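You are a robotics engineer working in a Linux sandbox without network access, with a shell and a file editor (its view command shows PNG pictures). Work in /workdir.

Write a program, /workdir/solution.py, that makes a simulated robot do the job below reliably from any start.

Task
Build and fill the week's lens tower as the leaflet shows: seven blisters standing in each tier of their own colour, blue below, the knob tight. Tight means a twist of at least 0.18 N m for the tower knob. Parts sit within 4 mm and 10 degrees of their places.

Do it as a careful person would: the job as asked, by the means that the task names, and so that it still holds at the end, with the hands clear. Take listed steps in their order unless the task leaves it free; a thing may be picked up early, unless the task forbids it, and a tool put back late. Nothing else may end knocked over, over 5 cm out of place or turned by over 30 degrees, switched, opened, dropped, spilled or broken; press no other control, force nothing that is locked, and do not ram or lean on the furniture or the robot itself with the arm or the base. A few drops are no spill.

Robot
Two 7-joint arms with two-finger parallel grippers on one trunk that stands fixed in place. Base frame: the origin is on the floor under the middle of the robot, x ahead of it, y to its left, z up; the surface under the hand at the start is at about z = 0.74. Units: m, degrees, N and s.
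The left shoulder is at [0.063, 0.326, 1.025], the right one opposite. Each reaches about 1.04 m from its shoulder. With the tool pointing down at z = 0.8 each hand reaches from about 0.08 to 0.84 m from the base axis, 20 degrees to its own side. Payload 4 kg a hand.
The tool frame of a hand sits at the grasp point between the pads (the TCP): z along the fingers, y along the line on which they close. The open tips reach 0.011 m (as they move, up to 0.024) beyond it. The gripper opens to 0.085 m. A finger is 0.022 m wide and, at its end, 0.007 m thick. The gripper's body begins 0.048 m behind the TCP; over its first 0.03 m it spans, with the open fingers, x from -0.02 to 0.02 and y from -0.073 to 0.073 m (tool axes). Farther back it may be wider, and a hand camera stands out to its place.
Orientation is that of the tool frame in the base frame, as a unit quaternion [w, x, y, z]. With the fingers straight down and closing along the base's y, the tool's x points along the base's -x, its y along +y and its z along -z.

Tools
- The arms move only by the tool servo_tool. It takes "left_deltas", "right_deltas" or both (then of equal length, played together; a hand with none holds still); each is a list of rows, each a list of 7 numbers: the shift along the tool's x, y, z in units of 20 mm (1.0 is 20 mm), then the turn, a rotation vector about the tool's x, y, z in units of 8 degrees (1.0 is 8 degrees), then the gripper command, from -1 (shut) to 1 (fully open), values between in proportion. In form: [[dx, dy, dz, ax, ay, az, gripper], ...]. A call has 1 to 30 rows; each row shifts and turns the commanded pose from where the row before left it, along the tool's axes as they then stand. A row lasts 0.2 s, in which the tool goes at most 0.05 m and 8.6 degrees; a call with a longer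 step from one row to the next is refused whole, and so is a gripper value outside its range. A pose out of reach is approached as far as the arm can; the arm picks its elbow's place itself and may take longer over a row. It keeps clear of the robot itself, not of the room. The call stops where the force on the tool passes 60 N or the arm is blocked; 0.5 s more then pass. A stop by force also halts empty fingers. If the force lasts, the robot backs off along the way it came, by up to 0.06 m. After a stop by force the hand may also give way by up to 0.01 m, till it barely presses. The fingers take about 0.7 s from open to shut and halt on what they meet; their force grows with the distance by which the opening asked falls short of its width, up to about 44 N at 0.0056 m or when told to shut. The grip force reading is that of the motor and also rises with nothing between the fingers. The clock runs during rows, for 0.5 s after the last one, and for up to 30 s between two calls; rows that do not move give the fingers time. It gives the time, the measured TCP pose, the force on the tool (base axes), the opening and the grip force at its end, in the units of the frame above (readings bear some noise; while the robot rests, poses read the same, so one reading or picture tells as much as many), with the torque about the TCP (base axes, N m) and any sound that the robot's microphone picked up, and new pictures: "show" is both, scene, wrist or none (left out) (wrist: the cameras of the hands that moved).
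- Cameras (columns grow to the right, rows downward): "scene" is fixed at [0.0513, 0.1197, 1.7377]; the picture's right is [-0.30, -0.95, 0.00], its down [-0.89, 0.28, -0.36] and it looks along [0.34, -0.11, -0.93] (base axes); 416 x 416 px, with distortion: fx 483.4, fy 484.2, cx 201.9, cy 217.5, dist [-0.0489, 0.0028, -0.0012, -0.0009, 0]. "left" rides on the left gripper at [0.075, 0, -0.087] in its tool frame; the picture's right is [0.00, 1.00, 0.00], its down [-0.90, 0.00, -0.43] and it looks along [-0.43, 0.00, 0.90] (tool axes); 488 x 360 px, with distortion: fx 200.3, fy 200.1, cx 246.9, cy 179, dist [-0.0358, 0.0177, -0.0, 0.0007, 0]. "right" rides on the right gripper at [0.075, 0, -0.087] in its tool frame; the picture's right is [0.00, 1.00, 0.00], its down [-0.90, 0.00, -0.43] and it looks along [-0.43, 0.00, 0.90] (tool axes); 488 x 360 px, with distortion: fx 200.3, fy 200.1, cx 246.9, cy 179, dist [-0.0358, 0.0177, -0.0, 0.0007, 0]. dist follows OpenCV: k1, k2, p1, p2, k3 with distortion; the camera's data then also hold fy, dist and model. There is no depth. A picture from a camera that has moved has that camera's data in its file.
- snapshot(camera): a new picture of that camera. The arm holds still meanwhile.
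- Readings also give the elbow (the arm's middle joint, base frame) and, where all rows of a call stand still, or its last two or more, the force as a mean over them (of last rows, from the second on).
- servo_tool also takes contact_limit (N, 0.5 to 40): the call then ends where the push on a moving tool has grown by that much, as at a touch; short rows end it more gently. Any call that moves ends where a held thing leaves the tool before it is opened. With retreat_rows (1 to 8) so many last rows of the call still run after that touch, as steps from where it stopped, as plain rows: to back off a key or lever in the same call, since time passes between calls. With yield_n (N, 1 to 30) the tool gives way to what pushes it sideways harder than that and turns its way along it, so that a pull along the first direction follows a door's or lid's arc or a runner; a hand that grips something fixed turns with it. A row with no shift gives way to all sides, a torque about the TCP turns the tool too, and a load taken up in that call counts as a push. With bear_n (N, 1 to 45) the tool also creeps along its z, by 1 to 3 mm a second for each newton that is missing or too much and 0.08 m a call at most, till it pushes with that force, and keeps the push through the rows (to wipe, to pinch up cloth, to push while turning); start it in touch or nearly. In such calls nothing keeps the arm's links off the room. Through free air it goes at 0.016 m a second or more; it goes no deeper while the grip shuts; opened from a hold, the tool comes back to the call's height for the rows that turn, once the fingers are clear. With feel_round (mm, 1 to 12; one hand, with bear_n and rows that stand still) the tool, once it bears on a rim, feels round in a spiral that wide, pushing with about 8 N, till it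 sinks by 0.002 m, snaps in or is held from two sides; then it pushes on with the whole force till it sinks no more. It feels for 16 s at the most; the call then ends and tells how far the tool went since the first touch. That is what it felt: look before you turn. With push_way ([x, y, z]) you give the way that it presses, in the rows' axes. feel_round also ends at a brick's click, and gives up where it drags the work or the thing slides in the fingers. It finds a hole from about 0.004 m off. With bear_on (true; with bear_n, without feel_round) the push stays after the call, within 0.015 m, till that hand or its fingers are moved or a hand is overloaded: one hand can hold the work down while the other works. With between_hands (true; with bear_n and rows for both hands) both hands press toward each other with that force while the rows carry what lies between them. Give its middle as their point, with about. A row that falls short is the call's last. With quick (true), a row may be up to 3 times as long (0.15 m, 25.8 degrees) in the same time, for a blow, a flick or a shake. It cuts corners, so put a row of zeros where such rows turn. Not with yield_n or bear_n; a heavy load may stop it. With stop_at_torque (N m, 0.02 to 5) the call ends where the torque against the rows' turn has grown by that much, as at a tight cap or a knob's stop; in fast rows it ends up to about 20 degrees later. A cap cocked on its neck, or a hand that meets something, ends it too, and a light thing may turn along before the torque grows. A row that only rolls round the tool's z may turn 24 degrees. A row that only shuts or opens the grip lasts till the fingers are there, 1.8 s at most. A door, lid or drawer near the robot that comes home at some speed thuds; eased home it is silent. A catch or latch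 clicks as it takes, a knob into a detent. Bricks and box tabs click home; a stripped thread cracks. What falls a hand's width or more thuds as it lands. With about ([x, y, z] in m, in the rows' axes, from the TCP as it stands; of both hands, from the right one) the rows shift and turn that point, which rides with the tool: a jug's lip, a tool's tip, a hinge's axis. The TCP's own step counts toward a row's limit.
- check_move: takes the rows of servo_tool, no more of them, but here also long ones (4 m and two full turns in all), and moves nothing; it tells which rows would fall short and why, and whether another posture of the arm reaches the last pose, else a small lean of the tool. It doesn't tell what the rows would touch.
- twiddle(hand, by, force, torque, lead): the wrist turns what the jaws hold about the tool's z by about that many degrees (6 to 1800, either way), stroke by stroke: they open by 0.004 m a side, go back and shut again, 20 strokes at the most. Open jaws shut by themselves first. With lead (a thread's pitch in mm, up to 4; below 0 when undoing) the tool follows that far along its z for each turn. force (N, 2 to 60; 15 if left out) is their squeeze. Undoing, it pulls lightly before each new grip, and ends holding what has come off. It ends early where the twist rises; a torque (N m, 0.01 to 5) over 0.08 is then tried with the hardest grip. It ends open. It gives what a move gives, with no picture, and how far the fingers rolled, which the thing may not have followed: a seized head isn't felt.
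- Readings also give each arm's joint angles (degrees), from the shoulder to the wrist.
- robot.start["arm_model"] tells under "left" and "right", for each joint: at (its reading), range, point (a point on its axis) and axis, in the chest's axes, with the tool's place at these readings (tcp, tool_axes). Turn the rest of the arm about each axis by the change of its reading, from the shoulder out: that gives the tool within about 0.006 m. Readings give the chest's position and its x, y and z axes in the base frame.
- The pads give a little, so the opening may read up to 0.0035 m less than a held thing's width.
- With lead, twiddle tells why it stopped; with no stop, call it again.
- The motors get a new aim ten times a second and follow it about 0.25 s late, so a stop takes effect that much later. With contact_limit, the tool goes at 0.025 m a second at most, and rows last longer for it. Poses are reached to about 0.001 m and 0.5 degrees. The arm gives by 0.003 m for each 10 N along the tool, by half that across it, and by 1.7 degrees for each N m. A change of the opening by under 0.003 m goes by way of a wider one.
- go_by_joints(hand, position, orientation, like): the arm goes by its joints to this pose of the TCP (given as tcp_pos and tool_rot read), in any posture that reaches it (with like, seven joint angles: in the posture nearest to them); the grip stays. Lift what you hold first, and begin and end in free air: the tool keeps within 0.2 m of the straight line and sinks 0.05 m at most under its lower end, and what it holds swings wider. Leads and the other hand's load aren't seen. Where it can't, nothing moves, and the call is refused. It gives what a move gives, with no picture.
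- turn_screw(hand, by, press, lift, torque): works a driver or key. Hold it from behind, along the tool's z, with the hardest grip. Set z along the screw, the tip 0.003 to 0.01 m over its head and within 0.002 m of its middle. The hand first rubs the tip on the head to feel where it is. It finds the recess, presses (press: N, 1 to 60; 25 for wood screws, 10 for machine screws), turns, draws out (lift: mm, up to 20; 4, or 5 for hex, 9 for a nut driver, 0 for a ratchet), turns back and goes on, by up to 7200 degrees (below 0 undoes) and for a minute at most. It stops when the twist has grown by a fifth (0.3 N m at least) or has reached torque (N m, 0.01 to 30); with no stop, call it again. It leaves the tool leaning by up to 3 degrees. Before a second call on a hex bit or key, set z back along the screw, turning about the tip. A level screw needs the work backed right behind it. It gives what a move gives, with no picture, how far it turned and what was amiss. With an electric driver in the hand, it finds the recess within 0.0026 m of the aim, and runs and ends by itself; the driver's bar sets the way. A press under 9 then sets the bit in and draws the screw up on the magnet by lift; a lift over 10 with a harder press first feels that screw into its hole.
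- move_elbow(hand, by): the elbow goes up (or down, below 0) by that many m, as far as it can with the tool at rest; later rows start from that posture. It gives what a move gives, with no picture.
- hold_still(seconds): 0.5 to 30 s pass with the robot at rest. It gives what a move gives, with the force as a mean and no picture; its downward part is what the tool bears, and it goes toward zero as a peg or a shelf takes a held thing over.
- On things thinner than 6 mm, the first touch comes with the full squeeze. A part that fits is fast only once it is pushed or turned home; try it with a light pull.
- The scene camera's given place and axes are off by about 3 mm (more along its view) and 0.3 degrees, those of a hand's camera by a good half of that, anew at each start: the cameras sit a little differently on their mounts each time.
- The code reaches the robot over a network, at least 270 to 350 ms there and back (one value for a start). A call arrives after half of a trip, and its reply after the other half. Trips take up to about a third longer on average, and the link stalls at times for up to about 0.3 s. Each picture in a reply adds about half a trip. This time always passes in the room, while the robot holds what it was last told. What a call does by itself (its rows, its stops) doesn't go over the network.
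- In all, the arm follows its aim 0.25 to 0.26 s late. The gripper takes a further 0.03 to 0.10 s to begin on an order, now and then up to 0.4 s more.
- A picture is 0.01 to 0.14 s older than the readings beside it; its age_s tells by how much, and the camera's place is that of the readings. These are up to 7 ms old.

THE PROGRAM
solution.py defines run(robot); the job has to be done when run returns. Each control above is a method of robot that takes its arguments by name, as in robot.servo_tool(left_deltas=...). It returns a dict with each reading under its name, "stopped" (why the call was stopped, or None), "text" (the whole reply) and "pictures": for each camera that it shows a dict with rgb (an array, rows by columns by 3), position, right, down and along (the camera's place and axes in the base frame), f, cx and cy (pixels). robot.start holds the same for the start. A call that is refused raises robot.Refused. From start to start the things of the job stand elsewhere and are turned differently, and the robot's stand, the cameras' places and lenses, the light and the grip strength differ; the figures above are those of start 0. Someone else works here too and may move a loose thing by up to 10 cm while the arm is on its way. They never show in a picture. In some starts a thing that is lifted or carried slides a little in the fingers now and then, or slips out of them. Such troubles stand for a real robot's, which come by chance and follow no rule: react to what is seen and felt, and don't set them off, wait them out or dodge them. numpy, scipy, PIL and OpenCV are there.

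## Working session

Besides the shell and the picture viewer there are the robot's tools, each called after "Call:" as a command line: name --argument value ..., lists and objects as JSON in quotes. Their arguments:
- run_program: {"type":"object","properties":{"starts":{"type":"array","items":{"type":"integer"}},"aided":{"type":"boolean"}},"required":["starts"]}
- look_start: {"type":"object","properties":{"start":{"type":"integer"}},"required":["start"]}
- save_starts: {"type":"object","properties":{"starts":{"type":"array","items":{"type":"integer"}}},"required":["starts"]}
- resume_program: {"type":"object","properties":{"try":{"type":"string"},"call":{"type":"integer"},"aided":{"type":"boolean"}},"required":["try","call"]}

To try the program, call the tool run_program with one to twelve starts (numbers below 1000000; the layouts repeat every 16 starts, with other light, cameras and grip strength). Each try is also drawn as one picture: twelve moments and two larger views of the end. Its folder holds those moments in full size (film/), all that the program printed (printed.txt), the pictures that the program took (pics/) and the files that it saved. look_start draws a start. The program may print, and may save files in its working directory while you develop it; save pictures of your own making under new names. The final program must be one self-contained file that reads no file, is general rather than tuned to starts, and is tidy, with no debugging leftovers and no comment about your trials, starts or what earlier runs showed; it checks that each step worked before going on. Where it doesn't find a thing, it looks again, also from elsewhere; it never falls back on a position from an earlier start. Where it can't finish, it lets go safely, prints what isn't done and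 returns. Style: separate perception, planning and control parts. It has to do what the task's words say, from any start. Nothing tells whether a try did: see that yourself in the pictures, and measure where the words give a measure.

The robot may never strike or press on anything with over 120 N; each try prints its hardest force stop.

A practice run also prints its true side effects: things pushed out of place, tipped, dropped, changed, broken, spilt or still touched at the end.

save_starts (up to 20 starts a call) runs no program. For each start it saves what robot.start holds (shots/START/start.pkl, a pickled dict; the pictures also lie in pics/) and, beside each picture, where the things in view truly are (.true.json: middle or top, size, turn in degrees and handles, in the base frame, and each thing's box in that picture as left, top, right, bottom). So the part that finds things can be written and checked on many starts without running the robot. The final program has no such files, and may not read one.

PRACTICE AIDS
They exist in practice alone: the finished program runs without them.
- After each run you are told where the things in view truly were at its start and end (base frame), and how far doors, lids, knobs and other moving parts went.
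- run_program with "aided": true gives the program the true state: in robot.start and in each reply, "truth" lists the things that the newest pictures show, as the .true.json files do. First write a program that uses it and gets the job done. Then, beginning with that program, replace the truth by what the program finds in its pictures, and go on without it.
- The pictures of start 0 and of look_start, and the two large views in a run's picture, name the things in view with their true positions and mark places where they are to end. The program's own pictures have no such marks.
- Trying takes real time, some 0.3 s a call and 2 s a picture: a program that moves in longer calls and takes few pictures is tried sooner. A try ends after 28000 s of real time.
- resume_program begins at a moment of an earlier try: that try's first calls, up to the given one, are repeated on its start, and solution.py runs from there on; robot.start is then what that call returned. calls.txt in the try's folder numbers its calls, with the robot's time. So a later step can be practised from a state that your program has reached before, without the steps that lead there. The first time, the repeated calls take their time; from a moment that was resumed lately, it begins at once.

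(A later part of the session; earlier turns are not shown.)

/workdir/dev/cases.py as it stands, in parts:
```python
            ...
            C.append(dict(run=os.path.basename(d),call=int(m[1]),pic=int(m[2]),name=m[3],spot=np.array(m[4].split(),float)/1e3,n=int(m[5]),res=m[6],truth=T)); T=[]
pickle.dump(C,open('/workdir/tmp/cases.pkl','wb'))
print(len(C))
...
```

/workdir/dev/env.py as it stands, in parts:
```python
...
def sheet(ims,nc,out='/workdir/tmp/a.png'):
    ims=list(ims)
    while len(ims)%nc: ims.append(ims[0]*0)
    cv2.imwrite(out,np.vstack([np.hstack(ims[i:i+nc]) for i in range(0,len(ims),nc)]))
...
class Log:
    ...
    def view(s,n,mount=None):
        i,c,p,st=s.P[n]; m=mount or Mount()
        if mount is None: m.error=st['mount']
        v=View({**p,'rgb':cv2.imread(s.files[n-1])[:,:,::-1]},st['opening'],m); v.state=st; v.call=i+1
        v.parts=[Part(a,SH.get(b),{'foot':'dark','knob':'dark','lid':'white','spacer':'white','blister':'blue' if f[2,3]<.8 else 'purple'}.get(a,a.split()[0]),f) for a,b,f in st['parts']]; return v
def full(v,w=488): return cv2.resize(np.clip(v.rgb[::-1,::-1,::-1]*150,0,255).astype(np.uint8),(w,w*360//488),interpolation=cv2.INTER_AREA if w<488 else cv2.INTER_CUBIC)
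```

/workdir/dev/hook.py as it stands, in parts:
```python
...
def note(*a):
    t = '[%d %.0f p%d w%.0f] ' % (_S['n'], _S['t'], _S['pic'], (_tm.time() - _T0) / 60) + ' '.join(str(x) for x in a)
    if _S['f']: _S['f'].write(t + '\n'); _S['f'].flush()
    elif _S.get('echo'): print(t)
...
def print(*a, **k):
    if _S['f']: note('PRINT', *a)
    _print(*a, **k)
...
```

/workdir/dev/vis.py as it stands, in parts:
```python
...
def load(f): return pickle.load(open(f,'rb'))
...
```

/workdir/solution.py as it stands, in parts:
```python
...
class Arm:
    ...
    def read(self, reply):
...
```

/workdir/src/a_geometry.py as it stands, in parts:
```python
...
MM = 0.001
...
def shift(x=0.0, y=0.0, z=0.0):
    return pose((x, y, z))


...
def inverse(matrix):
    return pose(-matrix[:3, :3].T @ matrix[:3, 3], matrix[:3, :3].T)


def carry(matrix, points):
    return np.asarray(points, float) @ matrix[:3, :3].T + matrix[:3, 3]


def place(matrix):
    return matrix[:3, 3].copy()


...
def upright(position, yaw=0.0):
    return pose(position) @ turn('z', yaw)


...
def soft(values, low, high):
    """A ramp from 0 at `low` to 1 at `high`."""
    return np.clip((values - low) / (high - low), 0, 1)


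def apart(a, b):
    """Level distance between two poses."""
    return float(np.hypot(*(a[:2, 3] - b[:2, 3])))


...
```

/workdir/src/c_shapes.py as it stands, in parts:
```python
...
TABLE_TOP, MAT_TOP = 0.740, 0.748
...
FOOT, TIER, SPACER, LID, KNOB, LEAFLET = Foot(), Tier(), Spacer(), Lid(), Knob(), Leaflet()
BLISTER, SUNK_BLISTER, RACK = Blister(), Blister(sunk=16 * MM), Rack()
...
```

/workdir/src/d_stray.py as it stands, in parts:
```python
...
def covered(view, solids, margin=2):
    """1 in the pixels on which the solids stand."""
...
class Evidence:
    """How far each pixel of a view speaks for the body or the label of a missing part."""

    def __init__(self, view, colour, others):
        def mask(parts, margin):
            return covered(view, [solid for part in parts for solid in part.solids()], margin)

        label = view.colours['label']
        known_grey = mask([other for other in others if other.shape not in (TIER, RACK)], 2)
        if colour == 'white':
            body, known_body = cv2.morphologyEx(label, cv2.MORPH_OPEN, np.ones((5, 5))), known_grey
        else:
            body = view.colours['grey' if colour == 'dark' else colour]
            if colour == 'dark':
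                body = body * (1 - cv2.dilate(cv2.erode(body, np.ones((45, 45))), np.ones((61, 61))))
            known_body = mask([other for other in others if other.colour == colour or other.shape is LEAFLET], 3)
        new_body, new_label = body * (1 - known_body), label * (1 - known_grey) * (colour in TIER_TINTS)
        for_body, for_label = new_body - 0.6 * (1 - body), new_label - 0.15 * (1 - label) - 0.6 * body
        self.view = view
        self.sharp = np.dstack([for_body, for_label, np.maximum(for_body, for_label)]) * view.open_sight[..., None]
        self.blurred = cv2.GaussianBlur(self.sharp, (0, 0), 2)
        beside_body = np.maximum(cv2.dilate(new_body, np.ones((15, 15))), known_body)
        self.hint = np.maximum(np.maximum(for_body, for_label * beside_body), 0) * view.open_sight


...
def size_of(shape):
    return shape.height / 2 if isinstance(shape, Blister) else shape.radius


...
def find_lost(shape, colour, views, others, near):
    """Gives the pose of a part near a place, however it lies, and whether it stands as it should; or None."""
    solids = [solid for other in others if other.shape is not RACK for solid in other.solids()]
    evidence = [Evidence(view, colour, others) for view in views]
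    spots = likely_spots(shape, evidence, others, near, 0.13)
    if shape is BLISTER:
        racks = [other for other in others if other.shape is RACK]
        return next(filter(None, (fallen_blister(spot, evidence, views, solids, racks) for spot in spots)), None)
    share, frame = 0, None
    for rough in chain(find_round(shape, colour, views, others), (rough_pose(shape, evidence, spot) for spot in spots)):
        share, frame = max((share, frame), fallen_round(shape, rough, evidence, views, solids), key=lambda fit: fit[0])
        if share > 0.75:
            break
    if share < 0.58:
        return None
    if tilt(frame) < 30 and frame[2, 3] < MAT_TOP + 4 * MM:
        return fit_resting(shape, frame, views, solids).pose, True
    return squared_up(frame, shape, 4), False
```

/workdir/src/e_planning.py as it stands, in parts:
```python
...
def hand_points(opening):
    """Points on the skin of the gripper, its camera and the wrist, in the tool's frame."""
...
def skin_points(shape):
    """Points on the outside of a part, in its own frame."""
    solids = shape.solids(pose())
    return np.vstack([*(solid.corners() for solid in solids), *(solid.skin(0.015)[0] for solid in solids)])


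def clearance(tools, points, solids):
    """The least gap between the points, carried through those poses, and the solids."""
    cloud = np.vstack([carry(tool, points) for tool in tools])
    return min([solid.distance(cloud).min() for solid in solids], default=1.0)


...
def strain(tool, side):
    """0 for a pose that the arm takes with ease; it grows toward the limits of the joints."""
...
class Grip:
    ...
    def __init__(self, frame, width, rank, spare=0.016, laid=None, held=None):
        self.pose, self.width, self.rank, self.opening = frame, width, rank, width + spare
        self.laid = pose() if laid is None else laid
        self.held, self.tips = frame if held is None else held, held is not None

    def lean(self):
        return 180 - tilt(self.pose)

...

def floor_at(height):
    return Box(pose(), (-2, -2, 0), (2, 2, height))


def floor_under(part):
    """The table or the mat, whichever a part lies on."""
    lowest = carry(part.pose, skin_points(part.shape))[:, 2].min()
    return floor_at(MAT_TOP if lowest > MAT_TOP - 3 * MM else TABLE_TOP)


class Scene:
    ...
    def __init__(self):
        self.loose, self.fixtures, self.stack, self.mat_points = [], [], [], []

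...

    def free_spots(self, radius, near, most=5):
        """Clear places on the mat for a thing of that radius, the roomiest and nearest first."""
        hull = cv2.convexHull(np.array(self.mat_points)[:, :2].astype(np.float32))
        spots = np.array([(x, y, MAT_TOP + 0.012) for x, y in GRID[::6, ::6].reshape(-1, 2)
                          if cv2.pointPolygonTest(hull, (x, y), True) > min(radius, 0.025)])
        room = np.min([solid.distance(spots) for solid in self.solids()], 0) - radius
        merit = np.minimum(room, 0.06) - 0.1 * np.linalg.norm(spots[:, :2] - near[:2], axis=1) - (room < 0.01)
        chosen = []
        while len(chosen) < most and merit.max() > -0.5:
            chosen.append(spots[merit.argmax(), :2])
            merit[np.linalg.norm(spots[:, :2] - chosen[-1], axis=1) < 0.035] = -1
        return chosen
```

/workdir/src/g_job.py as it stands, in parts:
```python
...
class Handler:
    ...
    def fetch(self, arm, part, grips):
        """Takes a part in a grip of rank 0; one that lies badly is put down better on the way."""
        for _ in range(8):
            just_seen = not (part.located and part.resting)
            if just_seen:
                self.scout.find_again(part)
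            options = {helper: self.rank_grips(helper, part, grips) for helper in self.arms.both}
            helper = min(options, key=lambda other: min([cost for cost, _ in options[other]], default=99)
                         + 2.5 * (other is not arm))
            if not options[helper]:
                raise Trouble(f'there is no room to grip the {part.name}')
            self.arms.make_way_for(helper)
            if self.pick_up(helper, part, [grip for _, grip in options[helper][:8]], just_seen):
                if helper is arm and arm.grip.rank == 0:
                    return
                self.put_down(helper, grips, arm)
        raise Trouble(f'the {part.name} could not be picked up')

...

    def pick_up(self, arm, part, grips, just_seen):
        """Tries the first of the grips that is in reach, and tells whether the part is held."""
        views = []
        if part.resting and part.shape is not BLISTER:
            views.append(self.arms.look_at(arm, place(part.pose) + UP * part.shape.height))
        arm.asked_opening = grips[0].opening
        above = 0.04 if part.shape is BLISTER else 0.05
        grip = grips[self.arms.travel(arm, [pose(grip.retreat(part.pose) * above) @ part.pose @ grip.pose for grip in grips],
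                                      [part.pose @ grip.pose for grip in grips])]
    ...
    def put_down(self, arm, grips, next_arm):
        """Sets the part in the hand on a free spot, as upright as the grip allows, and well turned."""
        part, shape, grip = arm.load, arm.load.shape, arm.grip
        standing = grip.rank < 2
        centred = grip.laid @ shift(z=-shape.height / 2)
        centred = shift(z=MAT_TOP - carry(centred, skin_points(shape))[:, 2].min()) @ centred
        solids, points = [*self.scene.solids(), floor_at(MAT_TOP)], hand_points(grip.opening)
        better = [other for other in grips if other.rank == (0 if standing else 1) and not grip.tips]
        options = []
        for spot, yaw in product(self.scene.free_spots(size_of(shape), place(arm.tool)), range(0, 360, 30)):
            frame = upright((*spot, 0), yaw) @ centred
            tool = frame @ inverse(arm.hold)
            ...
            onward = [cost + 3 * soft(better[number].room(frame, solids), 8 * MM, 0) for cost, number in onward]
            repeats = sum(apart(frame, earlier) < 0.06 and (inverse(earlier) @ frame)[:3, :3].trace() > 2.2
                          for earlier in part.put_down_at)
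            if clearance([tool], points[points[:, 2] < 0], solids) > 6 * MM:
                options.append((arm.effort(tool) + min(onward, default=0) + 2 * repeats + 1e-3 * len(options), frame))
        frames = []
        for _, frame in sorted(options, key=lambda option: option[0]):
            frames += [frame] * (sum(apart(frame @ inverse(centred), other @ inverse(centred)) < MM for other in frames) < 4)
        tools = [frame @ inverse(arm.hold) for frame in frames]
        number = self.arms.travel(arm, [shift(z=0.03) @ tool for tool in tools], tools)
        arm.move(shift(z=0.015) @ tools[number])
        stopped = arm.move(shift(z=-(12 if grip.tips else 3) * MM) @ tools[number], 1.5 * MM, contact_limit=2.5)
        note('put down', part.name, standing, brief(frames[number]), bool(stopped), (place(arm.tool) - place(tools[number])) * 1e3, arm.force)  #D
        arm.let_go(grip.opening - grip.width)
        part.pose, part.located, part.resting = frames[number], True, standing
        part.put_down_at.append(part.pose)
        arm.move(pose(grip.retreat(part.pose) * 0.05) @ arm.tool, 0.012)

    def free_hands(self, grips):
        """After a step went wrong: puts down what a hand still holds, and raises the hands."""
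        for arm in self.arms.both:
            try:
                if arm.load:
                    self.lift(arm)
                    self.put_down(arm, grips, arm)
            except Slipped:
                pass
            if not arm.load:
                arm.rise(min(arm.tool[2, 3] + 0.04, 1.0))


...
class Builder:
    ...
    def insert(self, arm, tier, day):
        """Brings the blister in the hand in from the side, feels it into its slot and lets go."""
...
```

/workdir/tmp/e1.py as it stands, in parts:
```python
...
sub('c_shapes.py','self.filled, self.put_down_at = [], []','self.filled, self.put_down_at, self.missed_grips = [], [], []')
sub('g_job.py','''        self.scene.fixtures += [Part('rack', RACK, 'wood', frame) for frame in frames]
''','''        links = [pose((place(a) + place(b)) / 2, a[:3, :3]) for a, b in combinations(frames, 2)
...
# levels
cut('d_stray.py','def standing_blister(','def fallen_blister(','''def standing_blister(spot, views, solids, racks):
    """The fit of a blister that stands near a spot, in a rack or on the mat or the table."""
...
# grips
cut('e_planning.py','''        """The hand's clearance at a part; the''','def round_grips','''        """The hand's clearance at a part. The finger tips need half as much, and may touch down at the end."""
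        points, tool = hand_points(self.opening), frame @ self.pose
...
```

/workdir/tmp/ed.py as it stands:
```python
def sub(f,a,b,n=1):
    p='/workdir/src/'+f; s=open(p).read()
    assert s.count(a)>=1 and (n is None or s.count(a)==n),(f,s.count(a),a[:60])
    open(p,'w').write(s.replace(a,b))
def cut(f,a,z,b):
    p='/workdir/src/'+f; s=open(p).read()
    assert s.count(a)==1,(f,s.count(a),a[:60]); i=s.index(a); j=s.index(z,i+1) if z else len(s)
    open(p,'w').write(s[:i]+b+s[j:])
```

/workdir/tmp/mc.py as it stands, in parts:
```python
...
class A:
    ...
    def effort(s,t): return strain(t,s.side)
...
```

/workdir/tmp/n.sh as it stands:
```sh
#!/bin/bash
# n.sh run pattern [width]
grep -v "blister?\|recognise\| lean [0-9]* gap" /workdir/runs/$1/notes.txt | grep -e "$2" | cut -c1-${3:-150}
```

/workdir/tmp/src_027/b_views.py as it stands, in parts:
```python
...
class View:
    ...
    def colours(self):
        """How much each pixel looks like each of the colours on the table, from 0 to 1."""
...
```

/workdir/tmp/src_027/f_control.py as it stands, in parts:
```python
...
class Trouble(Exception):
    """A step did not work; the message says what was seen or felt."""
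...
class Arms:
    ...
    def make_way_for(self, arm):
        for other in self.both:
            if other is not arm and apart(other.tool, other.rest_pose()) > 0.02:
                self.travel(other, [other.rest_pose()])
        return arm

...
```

```bash
cd /workdir; tmp/n.sh 027_start114 "no way\|PRINT\|put down" 150 | tail -32 | cut -c1-120
```

```text
[420 918 p80 w24] put down blue blister True (555.0 190.0 748.0 y60.0 t0.0) True [-0.8 -0.6  1. ] [-0.3 -0.2  1.5]
[455 989 p84 w25] PRINT the blue blister slipped out of the left hand
[502 1071 p92 w27] PRINT the blue blister slipped out of the left hand
[525 1118 p96 w28] put down blue blister True (525.0 130.0 748.0 y120.0 t0.0) True [-1.  -0.7  1.2] [0.  0.4 1.2]
[636 1340 p114 w34] PRINT the purple blister slipped out of the right hand
[714 1468 p120 w37] PRINT the purple blister does not go into its slot
[716 1469 p120 w38] no way right 0 (568.9 157.4 832.6 y150.0 t180.0)
[717 1469 p120 w38] no way right 1 (567.8 158.3 832.6 y120.0 t180.0)
[718 1469 p120 w38] no way right 2 (570.4 157.2 832.6 y180.0 t180.0)
[719 1469 p120 w38] no way right 3 (567.2 159.6 832.6 y90.0 t180.0)
[720 1469 p120 w38] no way right 4 (571.7 157.8 832.6 y-150.0 t180.0)
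[721 1469 p120 w38] no way right 5 (572.6 158.9 832.6 y-120.0 t180.0)
[722 1469 p120 w38] no way right 6 (572.8 160.4 832.6 y-90.0 t180.0)
[723 1469 p120 w38] no way right 7 (572.2 161.7 832.6 y-60.0 t180.0)
[724 1469 p120 w38] no way right 8 (569.6 162.8 832.6 y-0.0 t180.0)
[725 1469 p120 w38] no way right 9 (571.1 162.6 832.6 y-30.0 t180.0)
[727 1469 p120 w38] no way right 10 (567.4 161.1 832.6 y60.0 t180.0)
[729 1469 p120 w38] no way right 11 (568.3 162.2 832.6 y30.0 t180.0)
[732 1501 p120 w38] no way right 0 (568.9 157.4 832.6 y150.0 t180.0)
[733 1501 p120 w39] no way right 1 (567.8 158.3 832.6 y120.0 t180.0)
[734 1501 p120 w39] no way right 2 (570.4 157.2 832.6 y180.0 t180.0)
[735 1501 p120 w39] no way right 3 (567.2 159.6 832.6 y90.0 t180.0)
[736 1501 p120 w39] no way right 4 (571.7 157.8 832.6 y-150.0 t180.0)
[737 1501 p120 w39] no way right 5 (572.6 158.9 832.6 y-120.0 t180.0)
[738 1501 p120 w39] no way right 6 (572.8 160.4 832.6 y-90.0 t180.0)
[739 1501 p120 w39] no way right 7 (572.2 161.7 832.6 y-60.0 t180.0)
[740 1501 p120 w39] no way right 8 (569.6 162.8 832.6 y-0.0 t180.0)
[741 1501 p120 w39] no way right 9 (571.1 162.6 832.6 y-30.0 t180.0)
[743 1501 p120 w39] no way right 10 (567.4 161.1 832.6 y60.0 t180.0)
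[745 1501 p120 w39] no way right 11 (568.3 162.2 832.6 y30.0 t180.0)
[745 1501 p120 w39] PRINT Stopped: the right arm finds no way. Not done: the purple blisters, the second spacer, the lid
[749 1534 p120 w40] put down purple blister True (510.0 -140.0 748.0 y150.0 t0.0) True [-0.8 -0.2  4.5] [ 0.5 -0.5 -0.1]
```

```bash
cd /workdir; cat > tmp/e2.py <<'E'
import sys; sys.path.insert(0,'/workdir/tmp')
from ed import *
cut('g_job.py','''            options = {helper: self.rank_grips(helper''','''    def pick_up(''','''            options = self.rank_grips(arm, part, grips)
            if not options:
                raise Trouble(f'there is no room to grip the {part.name}')
            helper = self.arms.make_way_for(options[0][0])
            if self.pick_up(helper, part, [grip for other, grip in options if other is helper][:8], just_seen):
                if helper is arm and arm.grip.rank == 0:
                    return
                self.put_down(helper, grips, arm)
        raise Trouble(f'the {part.name} could not be picked up')

    def rank_grips(self, arm, part, grips):
        """The grips for which there is room, each with an arm to take it; the best first."""
        solids, options = [*self.scene.solids(without=part), floor_under(part)], []
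        for grip in grips:
            tool = part.pose @ grip.pose
            from_above = tool[2, 2] < -0.35 and (abs(tool[2, 1]) < 0.8 or grip.tips)
            room = grip.room(part.pose, solids) if from_above else 0
            if room > 1.5 * MM:
                missed = sum(soft(np.abs(other - tool)[:3, :3].max(), 0.8, 0) for other in part.missed_grips
                             if apart(other, tool) < 0.02)
                cost = 1.2 * grip.rank + abs(tool[2, 1]) + min(grip.lean(), 90) / 60 + 3 * soft(room, 8 * MM, 0)
                options += [(cost + missed + helper.effort(tool) * (1 if grip.rank else 0.7) + 2.5 * (helper is not arm),
                             (helper, grip)) for helper in self.arms.both]
        return cheapest_first(options)

''')
cut('g_job.py','''        part, shape, grip = arm.load, arm.load.shape, arm.grip
        standing = grip.rank < 2''','''        tools = [frame @ inverse(arm.hold) for frame in frames]''','''        part, grip = arm.load, arm.grip
        frames = self.rank_places(arm, grips, next_arm)
''')
sub('g_job.py',"note('put down', part.name, standing,","note('put down', part.name, grip.rank < 2,")
sub('g_job.py',"frames[number], True, standing","frames[number], True, grip.rank < 2")
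sub('g_job.py','''    def free_hands(self, grips):''','''    def rank_places(self, arm, grips, next_arm):
        """Poses on free spots for the part in the hand; first those from which it is taken best."""
        part, shape, grip = arm.load, arm.load.shape, arm.grip
        centred = grip.laid @ shift(z=-shape.height / 2)
        centred = shift(z=MAT_TOP - carry(centred, skin_points(shape))[:, 2].min()) @ centred
        solids, points = [*self.scene.solids(), floor_at(MAT_TOP)], hand_points(grip.opening)
        better = [other for other in grips if other.rank == (grip.rank >= 2) and not grip.tips]

        def cost(frame):
            onward = [(strain(frame @ other.pose, next_arm.side), other) for other in better
                      if (frame @ other.pose)[2, 2] < -0.6 and abs((frame @ other.pose)[2, 1]) < 0.3]
            onward = [strain(frame @ other.pose, next_arm.side) + 3 * soft(other.room(frame, solids), 8 * MM, 0)
                      for other in cheapest_first(onward)[:3]]
            repeats = sum(apart(frame, earlier) < 0.06 and (inverse(earlier) @ frame)[:3, :3].trace() > 2.2
                          for earlier in part.put_down_at)
            return arm.effort(frame @ inverse(arm.hold)) + min(onward, default=0) + 2 * repeats

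        options = []
        for number, spot in enumerate(self.scene.free_spots(size_of(shape), place(arm.tool))):
            frames = [upright((*spot, 0), yaw) @ centred for yaw in range(0, 360, 30)]
            costs = [(cost(frame) + 0.012 * number, frame) for frame in frames
                     if clearance([frame @ inverse(arm.hold)], points[points[:, 2] < 0], solids) > 6 * MM]
            options += sorted(costs, key=lambda option: option[0])[:4]
        return cheapest_first(options)

    def free_hands(self, grips):''')
sub('e_planning.py','''def floor_at(height):''','''def cheapest_first(options):
    """The choices of (cost, choice) pairs, in the order of their costs."""
    return [choice for _, choice in sorted(options, key=lambda option: option[0])]


def floor_at(height):''')
sub('e_planning.py','def free_spots(self, radius, near, most=5):','def free_spots(self, radius, near, most=7):')
sub('e_planning.py','axis=1) < 0.035] = -1','axis=1) < 0.045] = -1')
# large pale or dark surfaces
cut('d_stray.py','''    def __init__(self, view, colour, others):''','''        new_body, new_label''','''    def __init__(self, view, shape, colour, others):
        def mask(parts, margin):
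            return covered(view, [solid for part in parts for solid in part.solids()], margin)

        label = view.colours['label']
        known_grey = mask([other for other in others if other.shape not in (TIER, RACK)], 2)
        if colour == 'white':
            body, known_body = cv2.morphologyEx(label, cv2.MORPH_OPEN, np.ones((5, 5))), known_grey
        else:
            body = view.colours['grey' if colour == 'dark' else colour]
            known_body = mask([other for other in others if other.colour == colour or other.shape is LEAFLET], 3)
        if shape in (KNOB, SPACER):
            large_surfaces = cv2.dilate(cv2.erode(body, np.ones((45, 45))), np.ones((61, 61)))
            body = body * (1 - large_surfaces)
''')
sub('d_stray.py','Evidence(view, colour, others)','Evidence(view, shape, colour, others)')
E
python tmp/e2.py; sed -i 's/o=sorted(\[c for s in.*/h.arms=type("X",(),{"both":[A(1),A(-1)]}); o=[(0,g.rank) for _,g in h.rank_grips(h.arms.both[0],part,G)]/' tmp/mc.py; python dev/cases.py; cat > tmp/t4.py <<'E'
import sys; sys.path.insert(0,'/workdir/dev')
from env import *
L=Log('027_start119'); ims=[]
for n in (105,106,107):
    v=L.view(n); e=Evidence(v,SPACER,'white',v.parts)
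    ims+=[label(full(v),n),cv2.cvtColor((np.clip(e.hint,0,1)*255).astype(np.uint8)[::-1,::-1],cv2.COLOR_GRAY2BGR),cv2.cvtColor((np.clip(v.colours['label'],0,1)*255).astype(np.uint8)[::-1,::-1],cv2.COLOR_GRAY2BGR)]
sheet(ims,3)
E
python tmp/t4.py
```

```text
981
512 024_start15 37 blue blister [558.  59. 763.] [(array([562.,  74., 771.]), '0')]
513 024_start15 40 blue blister [558.  59. 763.] [(array([562.,  74., 771.]), '0')]
514 024_start15 43 blue blister [520. 140. 763.] [(array([562.,  74., 771.]), '0')]
530 024_start15 100 blue blister [520. 140. 763.] [(array([562.,  74., 771.]), '0')]
536 024_start15 134 blue blister [558.  59. 763.] [(array([562.,  74., 771.]), '0')]
537 024_start15 137 blue blister [558.  59. 763.] [(array([562.,  74., 771.]), '0')]
538 024_start15 140 blue blister [520. 140. 763.] [(array([562.,  74., 771.]), '0')]
550 024_start15 173 blue blister [558.  59. 763.] [(array([562.,  74., 771.]), '0')]
555 024_start2 47 blue blister [520. 140. 763.] [(array([435., 167., 775.]), '0')]
557 024_start2 53 blue blister [415. 206. 763.] [(array([435., 167., 775.]), '0')]
571 024_start2 111 blue blister [520. 140. 763.] [(array([435., 167., 775.]), '0')]
575 024_start2 122 blue blister [330. 140. 763.] [(array([435., 167., 775.]), '0')]
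585 024_start2 149 blue blister [520. 140. 763.] [(array([435., 167., 775.]), '0')]
589 024_start2 160 blue blister [330. 140. 763.] [(array([435., 167., 775.]), '0')]
625 024_start5 37 blue blister [563.   8. 798.] [(array([549.,  -6., 796.]), '74')]
626 024_start5 39 blue blister [563.   8. 798.] [(array([549.,  -6., 796.]), '74')]
639 024_start5 82 blue blister [427. 218. 763.] [(array([426., 219., 775.]), '0')]
640 024_start5 85 blue blister [427. 218. 763.] [(array([426., 219., 775.]), '0')]
641 024_start5 88 blue blister [520. 140. 763.] [(array([426., 219., 775.]), '0')]
642 024_start5 91 blue blister [330. 140. 763.] [(array([426., 219., 775.]), '0')]
644 024_start5 97 blue blister [434. 222. 763.] [(array([426., 219., 775.]), '0')]
661 024_start6 96 spacer [ 529. -158.  763.] [(array([ 553., -181.,  763.]), '90')]
662 024_start6 99 spacer [ 529. -158.  763.] [(array([ 553., -181.,  763.]), '90')]
663 024_start6 102 spacer [ 520. -140.  763.] [(array([ 553., -181.,  763.]), '90')]
675 024_start7 32 blue blister [556.  12. 763.] [(array([563.,  31., 771.]), '0')]
676 024_start7 35 blue blister [556.  12. 763.] [(array([563.,  31., 771.]), '0')]
677 024_start7 38 blue blister [520. 140. 763.] [(array([563.,  31., 771.]), '0')]
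680 024_start7 47 blue blister [551.  26. 763.] [(array([563.,  31., 771.]), '0')]
879 027_start119 110 spacer [520. 380. 763.] [(array([500., 311., 763.]), '90')]
893 027_start119 152 spacer [520. 380. 763.] [(array([500., 311., 763.]), '90')]
907 027_start119 194 spacer [520. 380. 763.] [(array([500., 311., 763.]), '90')]
921 027_start119 236 spacer [520. 380. 763.] [(array([500., 311., 763.]), '90')]
948 027_start121 65 blue blister [493.  49. 763.] [(array([507.,  73., 762.]), '90')]
```

View /workdir/tmp/a.png

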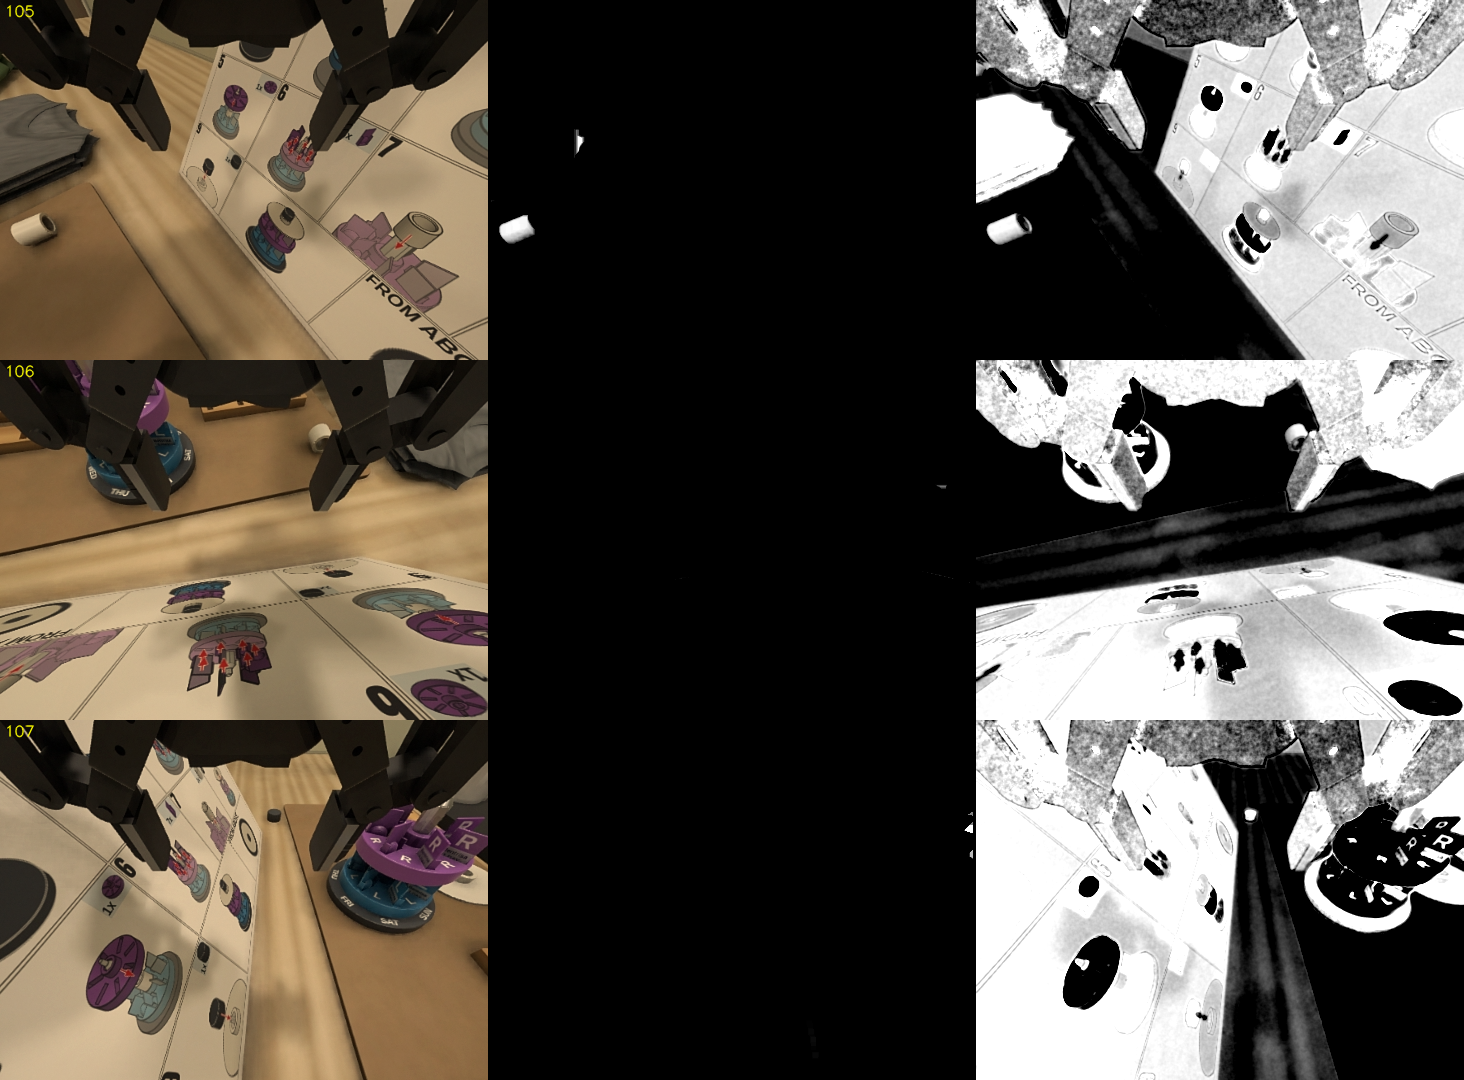

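```bash
cd /workdir; python dev/regress.py 879 893 948 2>&1 | cut -c1-200; timeout 560 python dev/regress.py 2>&1 | cut -c1-200 | tail -30
```

```text
879 ok 027_start119 spacer p110 [520. 380. 763.] [(([500., 311., 763.]), '81.0', '90')] err 1.9 dtilt 1 (511.4 307.8 763.6 y170.2 t89.4) False 6s
       recognise Spacer 1 score 0.33 share 0.72 (281.8 268.2 746.6 y-0.1 t27.0)
       either way [('0.69', 61, '(281.6 269.4 746.4 y-0.4 t26.8)'), ('0.66', 61, '(270.0 268.9 769.7 y179.7 t153.2)')]
       fallen? -0.18 share 0.69 (281.8 268.2 746.6 y-0.1 t27.0) (281.6 269.4 746.4 y-0.4 t26.8)
       either way [('0.96', 166, '(511.4 307.8 763.6 y170.2 t89.4)'), ('0.96', 164, '(485.8 312.1 763.9 y-9.8 t90.6)')]
       fallen? 0.83 share 0.96 (511.5 307.7 762.3 y169.7 t84.2) (511.4 307.8 763.6 y170.2 t89.4)
893 ok 027_start119 spacer p152 [520. 380. 763.] [(([500., 311., 763.]), '81.0', '90')] err 1.9 dtilt 1 (511.4 307.8 763.4 y-10.0 t89.4) False 5s
       recognise Spacer 1 score 0.34 share 0.81 (283.8 266.6 747.8 y-0.1 t26.5)
       either way [('0.77', 56, '(283.9 267.3 747.7 y-0.5 t26.4)'), ('0.75', 56, '(272.3 267.1 771.0 y179.6 t153.6)')]
       fallen? -0.18 share 0.77 (283.8 266.6 747.8 y-0.1 t26.5) (283.9 267.3 747.7 y-0.5 t26.4)
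       either way [('0.86', 168, '(511.4 307.8 763.4 y-10.0 t89.4)'), ('0.85', 168, '(485.7 312.1 763.7 y170.0 t90.6)')]
       fallen? 0.79 share 0.86 (510.5 307.9 763.4 y-10.6 t88.8) (511.4 307.8 763.4 y-10.0 t89.4)
948 ok 027_start121 blue blister p65 [493.  49. 763.] [(([507.,  73., 762.]), '-6.0', '90')] err 1.1 dtilt 0 (495.9 52.9 762.1 y63.9 t90.0) False 10s
       standing? 0.51 0.04 159 (502.4 64.9 740.0 y-115.0 t0.0)
       fallen? 0.21 share 0.24 (497.9 85.8 745.5 y-119.2 t35.8) (496.9 85.7 747.1 y-116.3 t36.4)
       standing? 0.40 -0.10 163 (509.7 81.0 740.0 y63.4 t0.0)
       fallen? 0.26 share 0.86 (496.6 51.1 762.2 y65.0 t94.8) (495.9 52.9 762.2 y63.9 t90.2)
Counter({'ok': 3})
Still running in the background as job /tmp/bash_jobs.1000/d6dd55ff9f71 (pid 8559).
```

```bash
cd /workdir; tail -n +19 /tmp/bash_jobs.1000/d6dd55ff9f71/stdout; (python dev/regress.py spacer knob > /dev/null 2>&1 &) ; pkill -f regress.py; (python -u dev/regress.py > tmp/reg.txt 2>&1 &)
```

```text
(no output)
```

```bash
cd /workdir; cat > tmp/slips.py <<'E'
import re,glob,os
for d in sorted(glob.glob('/workdir/runs/0*')):
    if not os.path.exists(d+'/notes.txt') or int(os.path.basename(d)[:3])<16: continue
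    closed=None; drop=False; want=None
    for l in open(d+'/notes.txt'):
        m=re.match(r'\[(\d+) (\d+) ',l)
        if not m: continue
        if '] closed' in l: closed=(int(m[1]),int(m[2])); drop=False; stage='carry'
        if 'DROP' in l: drop=True
        if '] tower' in l and 'load' in l or '] hold' in l: stage='at tower'
        if 'slipped out' in l and not drop and closed: want=(os.path.basename(d),l.split('PRINT the')[1].split(' slipped')[0],int(m[1])-closed[0],int(m[2])-closed[1],stage)
        if want and ('find again' in l or '] label' in l or '] on post' in l): print(*want,l.split('] ',1)[1].strip()[-75:]); want=None
E
python tmp/slips.py | cut -c1-150
```

```text
021_start4  blue blister 3 6 carry e blister [552.3  93.8 763. ] 3 ('(628.4 18.0 744.5 y-140.8 t59.9)', False)
022_start8  purple blister 3 5 carry ple blister [522.  -81.5 763. ] 3 ('(524.4 -81.7 748.0 y123.4 t0.0)', True)
022_start8  purple blister 1 2 carry le blister [396.1 -90.4 763. ] 3 ('(395.5 -90.3 752.0 y-179.8 t0.0)', True)
022_start8  lid 3 7 carry ind again lid [419.6  53.8 763. ] 3 ('(422.2 51.4 748.0 y-0.0 t0.0)', True)
023_start8  purple blister 1 2 carry lister [ 476.2 -116.5  763. ] 3 ('(475.9 -116.4 752.0 y-179.8 t0.0)', True)
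023_start9  blue blister 3 6 carry lue blister [379.6  59.3 763. ] 3 ('(407.0 96.7 762.0 y96.3 t89.9)', False)
024_start10  blue tier 1 3 carry in blue tier [480.9 237.  763. ] 3 ('(475.0 229.4 748.0 y26.3 t0.0)', True)
024_start12  blue blister 1 2 carry  blue blister [425.2 164.5 763. ] 3 ('(425.8 163.7 752.0 y0.6 t0.0)', True)
024_start12  blue blister 1 2 carry lue blister [511.  174.5 763. ] 3 ('(509.5 172.4 748.0 y-59.7 t0.0)', True)
024_start7  blue blister 1 2 carry  blue blister [374.6 270.  763. ] 3 ('(374.7 269.2 752.0 y1.9 t0.0)', True)
026_start100  blue blister 3 4 carry  blue blister [376.5 164.5 763. ] 3 ('(377.0 164.6 752.0 y0.2 t0.0)', True)
026_start100  purple blister 1 2 carry ple blister [377.  -65.8 763. ] 3 ('(375.8 -65.1 752.0 y179.9 t0.0)', True)
026_start101  purple blister 1 3 carry blister [ 426.9 -114.8  763. ] 3 ('(425.9 -114.9 752.0 y179.5 t0.0)', True)
026_start101  purple blister 3 9 carry e blister [ 505.6 -111.9  763. ] 3 ('(505.6 -113.4 748.0 y2.4 t0.0)', True)
026_start102  blue blister 3 7 carry ue blister [379.6 181.5 763. ] 3 ('(381.3 189.1 764.4 y-90.3 t0.0)', False)
026_start102  blue blister 1 2 carry  blue blister [296.6 242.5 763. ] 3 ('(297.5 242.8 752.0 y0.3 t0.0)', True)
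026_start102  purple blister 1 2 carry blister [ 376.1 -168.4  763. ] 3 ('(376.0 -169.0 752.0 y179.4 t0.0)', True)
026_start102  purple blister 1 2 carry blister [ 376.3 -168.5  763. ] 3 ('(376.3 -169.2 752.0 y179.6 t0.0)', True)
026_start104  purple blister 3 6 carry e blister [516.7 -69.1 763. ] 3 ('(523.2 -69.9 753.1 y126.1 t90.0)', False)
026_start107  blue blister 1 2 carry n blue blister [476.3  66.1 763. ] 3 ('(476.3 65.7 752.0 y1.4 t0.0)', True)
026_start107  knob 3 5 carry gain knob [ 564.  -268.4  763. ] 3 ('(562.1 -279.5 748.0 y0.1 t0.0)', True)
026_start111  purple tier 3 6 carry  purple tier [494.7 -66.1 763. ] 3 ('(473.9 -60.3 748.0 y31.7 t0.0)', True)
027_start112  blue tier 3 6 carry in blue tier [495.1 254.  763. ] 3 ('(495.9 255.8 748.0 y18.1 t0.0)', True)
027_start112  blue blister 3 5 carry e blister [366.9 141.4 763. ] 3 ('(356.6 137.6 763.9 y-10.3 t90.0)', False)
027_start114  blue blister 1 3 carry e blister [599.7 159.2 763. ] 3 ('(619.2 169.9 753.4 y-63.6 t90.0)', False)
027_start114  blue blister 1 2 carry lue blister [550.9 -90.  763. ] 3 ('(551.6 -93.5 748.0 y-77.8 t0.0)', True)
027_start120  blue blister 1 3 carry lue blister [583.  218.4 763. ] 3 ('(583.0 216.9 748.0 y-29.5 t0.0)', True)
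027_start120  blue blister 1 3 carry  blue blister [476.7 321.2 763. ] 3 ('(476.6 320.9 752.0 y0.5 t0.0)', True)
027_start121  blue blister 1 3 carry n blue blister [295.1  90.3 763. ] 3 ('(294.2 90.8 752.0 y0.3 t0.0)', True)
027_start121  spacer 1 3 carry n spacer [ 478.3 -333.4  763. ] 3 ('(479.4 -333.4 748.0 y-0.0 t0.0)', True)
027_start121  purple blister 1 3 carry blister [ 375.9 -216.9  763. ] 3 ('(375.6 -216.4 752.0 y179.6 t0.0)', True)
027_start121  spacer 25 44 carry ain spacer [440.3  78.8 763. ] 3 ('(429.0 94.6 762.9 y145.2 t88.0)', False)
```

```bash
cd /workdir; cat dev/build.py; python dev/build.py final; awk 'length>120{print FILENAME": "FNR": "length}' solution.py; python -m pyflakes solution.py 2>&1 | head; python - <<'E'
import re,ast
s=open('/workdir/solution.py').read(); t=ast.parse(s)
names=set()
for n in ast.walk(t):
    if isinstance(n,(ast.FunctionDef,ast.ClassDef)): names.add(n.name)
    if isinstance(n,ast.Assign):
        for x in n.targets:
            for y in ast.walk(x):
                if isinstance(y,ast.Name): names.add(y.id)
                if isinstance(y,ast.Attribute): names.add(y.attr)
print([n for n in names if len(re.findall(r'\b'+n+r'\b',s))<2])
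E
cat tmp/reg.txt
```

```text
import glob,sys,re
s=''.join(open(f).read() for f in sorted(glob.glob('/workdir/src/*.py')))
if len(sys.argv)>1 and sys.argv[1]=='final':
    s=''.join(l for l in s.splitlines(True) if not l.rstrip().endswith('#D'))
else:
    s+=open('/workdir/dev/hook.py').read()
    for f in sys.argv[1:]: s+=open(f).read()
compile(s,'solution.py','exec')
open('/workdir/solution.py','w').write(s); print(len(s.splitlines()),'lines')
2331 lines
solution.py: 1922: 121
solution.py: 1933: 125
python3.13: No module named pyflakes
['__add__', '__getitem__']
```

```bash
cd /workdir; cat src/b_views.py
```

```text
# ======================================================================================
# Perception: pictures, and the fitting of outlines to them
# ======================================================================================

WOOD_COLOUR = np.array([1.0, 0.80, 0.53])
FAINT_EDGE = 0.025
CAMERA_SEAT = shift(0.075, 0, -0.087) @ turn('y', -25.5) @ turn('z', 90)


class Mount:
    """How a hand's camera truly sits, relative to where the robot says that it does."""
    DOUBT = np.r_[1.5 * MM, 1.5 * MM, 3.5 * MM, np.radians([0.15] * 3)]

    def __init__(self):
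        self.error = np.zeros(6)


def balanced(rgb):
    """The picture, scaled so that the table and the mat have their usual colour."""
    colours = np.maximum(rgb[rgb.shape[0] // 3::3, ::3].reshape(-1, 3).astype(np.float32), 1)
    warm = colours[(colours[:, 0] > 1.25 * colours[:, 2]) & (colours[:, 1] > colours[:, 2]) & (colours[:, 0] > 50)]
    wood = warm if len(warm) > 0.05 * len(colours) else colours
    typical = np.median(wood / wood[:, :1], 0) * np.median(wood[:, 0])
    return (rgb * (WOOD_COLOUR / typical)).astype(np.float32)


class View:
    """One picture of a hand's camera, with the hand's pose at that moment."""

    def __init__(self, picture, opening, mount):
        self.rgb = balanced(picture['rgb'])
        self.stated = pose(picture['position'],
                           np.array([picture['right'], picture['down'], picture['along']]).T)
        self.focal = np.array([picture['f'], picture.get('fy', picture['f'])])
        self.centre = np.array([picture['cx'], picture['cy']])
        self.lens = np.array(picture.get('dist', [0] * 5), float)
        self.tool, self.opening, self.mount = self.stated @ inverse(CAMERA_SEAT), opening, mount

    @property
    def camera(self):
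        return self.stated @ nudge(self.mount.error)

    @property
    def eye(self):
        return place(self.camera)

    def depth(self, points):
        return carry(inverse(self.camera), points)[..., 2]

    def project(self, points, camera=None):
        local = carry(inverse(self.camera if camera is None else camera), points)
        depth = np.maximum(local[..., 2], 1e-3)
        x, y = np.clip(local[..., 0] / depth, -2, 2), np.clip(local[..., 1] / depth, -2, 2)
        k1, k2, p1, p2, k3 = self.lens
        r2 = x * x + y * y
        gain = 1 + r2 * (k1 + r2 * (k2 + r2 * k3))
        bent = np.stack([x * gain + 2 * p1 * x * y + p2 * (r2 + 2 * x * x),
                         y * gain + p1 * (r2 + 2 * y * y) + 2 * p2 * x * y], -1)
        return bent * self.focal + self.centre

    def at(self, pixels, image=None):
        """Colours at pixel places, given as an array of rows by columns by 2."""
        return cv2.remap(self.rgb if image is None else image, pixels.astype(np.float32), None,
                         cv2.INTER_CUBIC if image is None else cv2.INTER_LINEAR,
                         borderMode=cv2.BORDER_REPLICATE)

    @cached_property
    def slopes(self):
        smooth = cv2.GaussianBlur(self.rgb, (0, 0), 0.8)
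        return [cv2.Sobel(smooth, cv2.CV_32F, *order) / 8 for order in ((1, 0), (0, 1))]

    @cached_property
    def colours(self):
        """How much each pixel looks like each of the colours on the table, from 0 to 1."""
        red, green, blue = cv2.split(np.log(cv2.GaussianBlur(self.rgb, (0, 0), 0.6) + 0.04))
        cool, violet, level = blue - red, (red + blue) / 2 - green, np.exp((green + blue) / 2)
        plain = soft(cool, -0.42, -0.25) * soft(cool, 0.5, 0.3) * soft(violet, 0.2, 0.1)
        return {'blue': soft(cool, 0.15, 0.45) * soft(violet, 0.15, 0.05),
                'purple': soft(violet, 0.12, 0.32) * soft(cool, -0.55, -0.35),
                'white': plain * soft(level, 0.55, 0.75),
                'dark': plain * soft(level, 0.70, 0.50),
                'grey': plain * soft(level, 0.90, 0.65),
                'wood': soft(cool, -0.28, -0.45) * soft(violet, 0.15, 0.05),
                'label': soft(cool, -0.58, -0.35) * soft(cool, 0.45, 0.15) * soft(violet, 0.25, 0.12),
                'light': blue}

    @cached_property
    def open_sight(self):
        """1 in the pixels that show the room, 0 at the rim and where the gripper stands."""
        sight = np.zeros(self.rgb.shape[:2], np.float32)
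        sight[3:-3, 3:-3] = 1
        for box in self.own_hand:
            hull = cv2.convexHull(np.round(self.project(box.corners())).astype(np.int32))
            cv2.fillConvexPoly(sight, hull, 0)
        return sight

    @cached_property
    def own_hand(self):
        """The parts of the gripper that stand in the picture."""
        inner, tip = self.opening / 2 - 0.7 * MM, finger_reach(self.opening)
        solids = [Box(self.tool, (-0.022, -0.045, -0.12), (0.022, 0.045, -0.045))]
        for side in (self.tool, self.tool @ turn('z', 180)):
            solids += [Box(side, (-0.0125, inner, tip - 0.04), (0.0125, inner + 0.010, tip + MM)),
                       Box(side, (-0.0125, inner, tip - 0.04), (0.0125, inner + 0.017, tip - 0.016)),
                       Box(side, (-0.021, min(inner, 0.02), -0.07), (0.021, inner + 0.035, tip - 0.036))]
        return solids

    def sees(self, points, solids=(), margin=3):
        pixels, eye = self.project(points), self.eye
        size = np.array(self.rgb.shape[1::-1])
        seen = ((pixels > margin) & (pixels < size - 1 - margin)).all(-1)
        for solid in [*self.own_hand, *solids]:
            seen &= ~solid.hides(eye, points)
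        return seen


class Outline:
    """Samples of a part's edges, in the part's frame.

    Each has a point, the edge's direction, a direction across it that leaves the face,
    and weights for red, green and blue whose sum is greater on the face than beyond it.
    """

    def __init__(self, points, along, outward, tint):
        self.points = np.asarray(points, float).reshape(-1, 3)
        self.along, self.outward, self.tint = (
            np.broadcast_to(np.asarray(a, float), self.points.shape) for a in (along, outward, tint))

    def fields(self):
        return self.points, self.along, self.outward, self.tint

    def __add__(self, other):
        return Outline(*(np.vstack(pair) for pair in zip(self.fields(), other.fields())))

    def __getitem__(self, chosen):
        return Outline(*(field[chosen] for field in self.fields()))

    def moved(self, frame):
        axes = frame[:3, :3].T
        return Outline(carry(frame, self.points), self.along @ axes, self.outward @ axes, self.tint)


def line(start, end, outward, tint, count):
    share = ((np.arange(count) + 0.5) / count)[:, None]
    start, end = np.array(start, float), np.array(end, float)
    return Outline(start + share * (end - start), unit(end - start), outward, tint)


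def circle(radius, height, tint, count, hole=False):
    radial = spokes(count)
    return Outline(radial * radius + UP * height, np.cross(UP, radial), -radial if hole else radial, tint)


def joined(outlines):
    return sum(outlines[1:], outlines[0])


def in_sight(shape, frame, view, solids):
    outline = shape.outline(carry(inverse(frame), view.eye))
    return outline[view.sees(carry(frame, outline.points), [*solids, *shape.masks(frame)])]


def in_picture(view, outline, frame):
    """The samples' pixels, with the directions along the edges and out across them."""
    placed = outline.moved(frame)
    pixels, ahead, outside = view.project(
        placed.points + 0.2 * MM * np.array([0 * placed.along, placed.along, placed.outward]))
    along = unit(ahead - pixels)
    normal = along[:, ::-1] * (1, -1)
    return pixels, along, normal * np.where((normal * (outside - pixels)).sum(1) < 0, -1, 1)[:, None]


def search_shape(shape, guesses, views, span, cell=1.5 * MM, solids=()):
    """Shifts each guess level by up to `span`; gives (score, pose) for each, best first."""
    steps = np.arange(-int(span / cell), int(span / cell) + 1) * cell
    offsets = np.array([(x, y, 0) for x in steps for y in steps if np.hypot(x, y) <= span + cell / 2])
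    results = []
    for guess in guesses:
        total, count = np.zeros(len(offsets)), 0
        for view in views:
            outline = in_sight(shape, guess, view, solids)
            if len(outline.points) < 4:
                continue
            _, _, normal = in_picture(view, outline, guess)
            pixels = view.project(carry(guess, outline.points)[:, None] + offsets)
            response = -sum(np.einsum('nsc,nc->ns', view.at(pixels, slope), outline.tint * normal[:, [axis]])
                            for axis, slope in enumerate(view.slopes))
            total += (response / (np.abs(response) + FAINT_EDGE)).sum(0)
            count += len(normal)
        results.append((total.max() / (count + 10), pose(offsets[total.argmax()]) @ guess))
    return sorted(results, key=lambda result: -result[0])


def match_edges(view, outline, frame, reach):
    """Looks across each sample, `reach` pixels either way, for the step in the picture.

    Returns the pixels found, the normals and the steps' strengths (0 where there is none).
    """
    pixels, along, normal = in_picture(view, outline, frame)
    offsets = np.arange(-2 * np.ceil(reach) - 5, 2 * np.ceil(reach) + 6) / 2
    strip = pixels[:, None] + offsets[None, :, None] * normal[:, None]
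    colours = sum(view.at(strip + side * along[:, None]) for side in (-0.7, 0, 0.7)) / 3
    profile = np.einsum('nsc,nc->ns', colours, outline.tint)
    slope = -2 * ndimage.gaussian_filter1d(profile, 1.2, axis=1, order=1, mode='nearest')
    peak = np.zeros_like(slope)
    inner = slope[:, 1:-1]
    peak[:, 1:-1] = np.where((inner >= slope[:, :-2]) & (inner > slope[:, 2:]), inner, 0)
    liking = np.exp(-0.5 * (offsets / reach) ** 2) * (np.abs(offsets) <= reach + 0.5)
    best = np.clip(np.argmax(peak * liking, 1), 1, len(offsets) - 2)
    rows = np.arange(len(best))
    before, top, after = (slope[rows, best + i] for i in (-1, 0, 1))
    fine = np.clip((before - after) / np.minimum(2 * (before - 2 * top + after), -1e-6), -0.5, 0.5)
    strength = np.maximum(peak[rows, best], 0) * (liking[best] > 0)
    return pixels + (offsets[best] + fine / 2)[:, None] * normal, normal, strength


class Fit:
    """A part's pose, with the share of its edges in sight that lie where the pose puts them."""

    def __init__(self, frame, shares, counts, spread):
        self.pose, self.shares, self.spread = frame, shares, spread
        self.count = int(sum(counts))
        self.share = float(np.dot(shares, counts) / max(self.count, 1))


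def fit_shape(shape, guess, views, doubt, solids=(), reaches=(5, 3, 2, 1.5, 1.5), mount=None):
    """Moves a part from `guess` until its outline lies on the edges in the views.

    `doubt` says how far each of its six freedoms may be off (m, then degrees). With `mount`,
    the seat of the camera is fitted as well.
    """
    scale = np.r_[doubt[:3], np.radians(doubt[3:])]
    if mount is not None:
        scale = np.r_[scale, Mount.DOUBT]
    state = np.zeros(len(scale))
    if mount is not None:
        state[6:] = mount.error / Mount.DOUBT

    def misses(values, matches):
        values = values * scale
        frame = guess @ nudge(values[:6])
        parts = []
        for view, points, found, normal, _ in matches:
            camera = view.camera if mount is None else view.stated @ nudge(values[6:])
            parts.append(((view.project(carry(frame, points), camera) - found) * normal).sum(1))
        return np.concatenate(parts)

    for reach in reaches:
        frame, matches = guess @ nudge((state * scale)[:6]), []
        for view in views:
            outline = in_sight(shape, frame, view, solids)
            if len(outline.points) >= 4:
                found, normal, strength = match_edges(view, outline, frame, reach)
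                clear = np.clip(strength / FAINT_EDGE - 0.35, 0, 1)
                matches.append((view, outline.points, found, normal, clear))
        if not matches:
            return Fit(guess, [0.0], [0], scale[:6])
        clear = np.concatenate([match[4] for match in matches])
        for _ in range(3):
            miss = misses(state, matches)
            slopes = np.stack([(misses(state + 1e-3 * axis, matches) - miss) / 1e-3
                               for axis in np.eye(len(state))], 1)
            weight = clear / (1 + (miss / (0.3 * reach)) ** 2) ** 2 / 0.5 ** 2
            stiffness = slopes.T @ (slopes * weight[:, None]) + np.eye(len(state))
            state = state - np.linalg.solve(stiffness, slopes.T @ (weight * miss) + state)
        if mount is not None:
            mount.error = (state * scale)[6:]
    good = (np.abs(misses(state, matches)) < 0.8) & (clear > 0.3)
    counts = [len(match[1]) for match in matches]
    shares = [part.mean() for part in np.split(good, np.cumsum(counts)[:-1])]
    spread = (np.sqrt(np.diag(np.linalg.inv(stiffness))) * scale)[:6]
    return Fit(guess @ nudge((state * scale)[:6]), shares, counts, spread)
```

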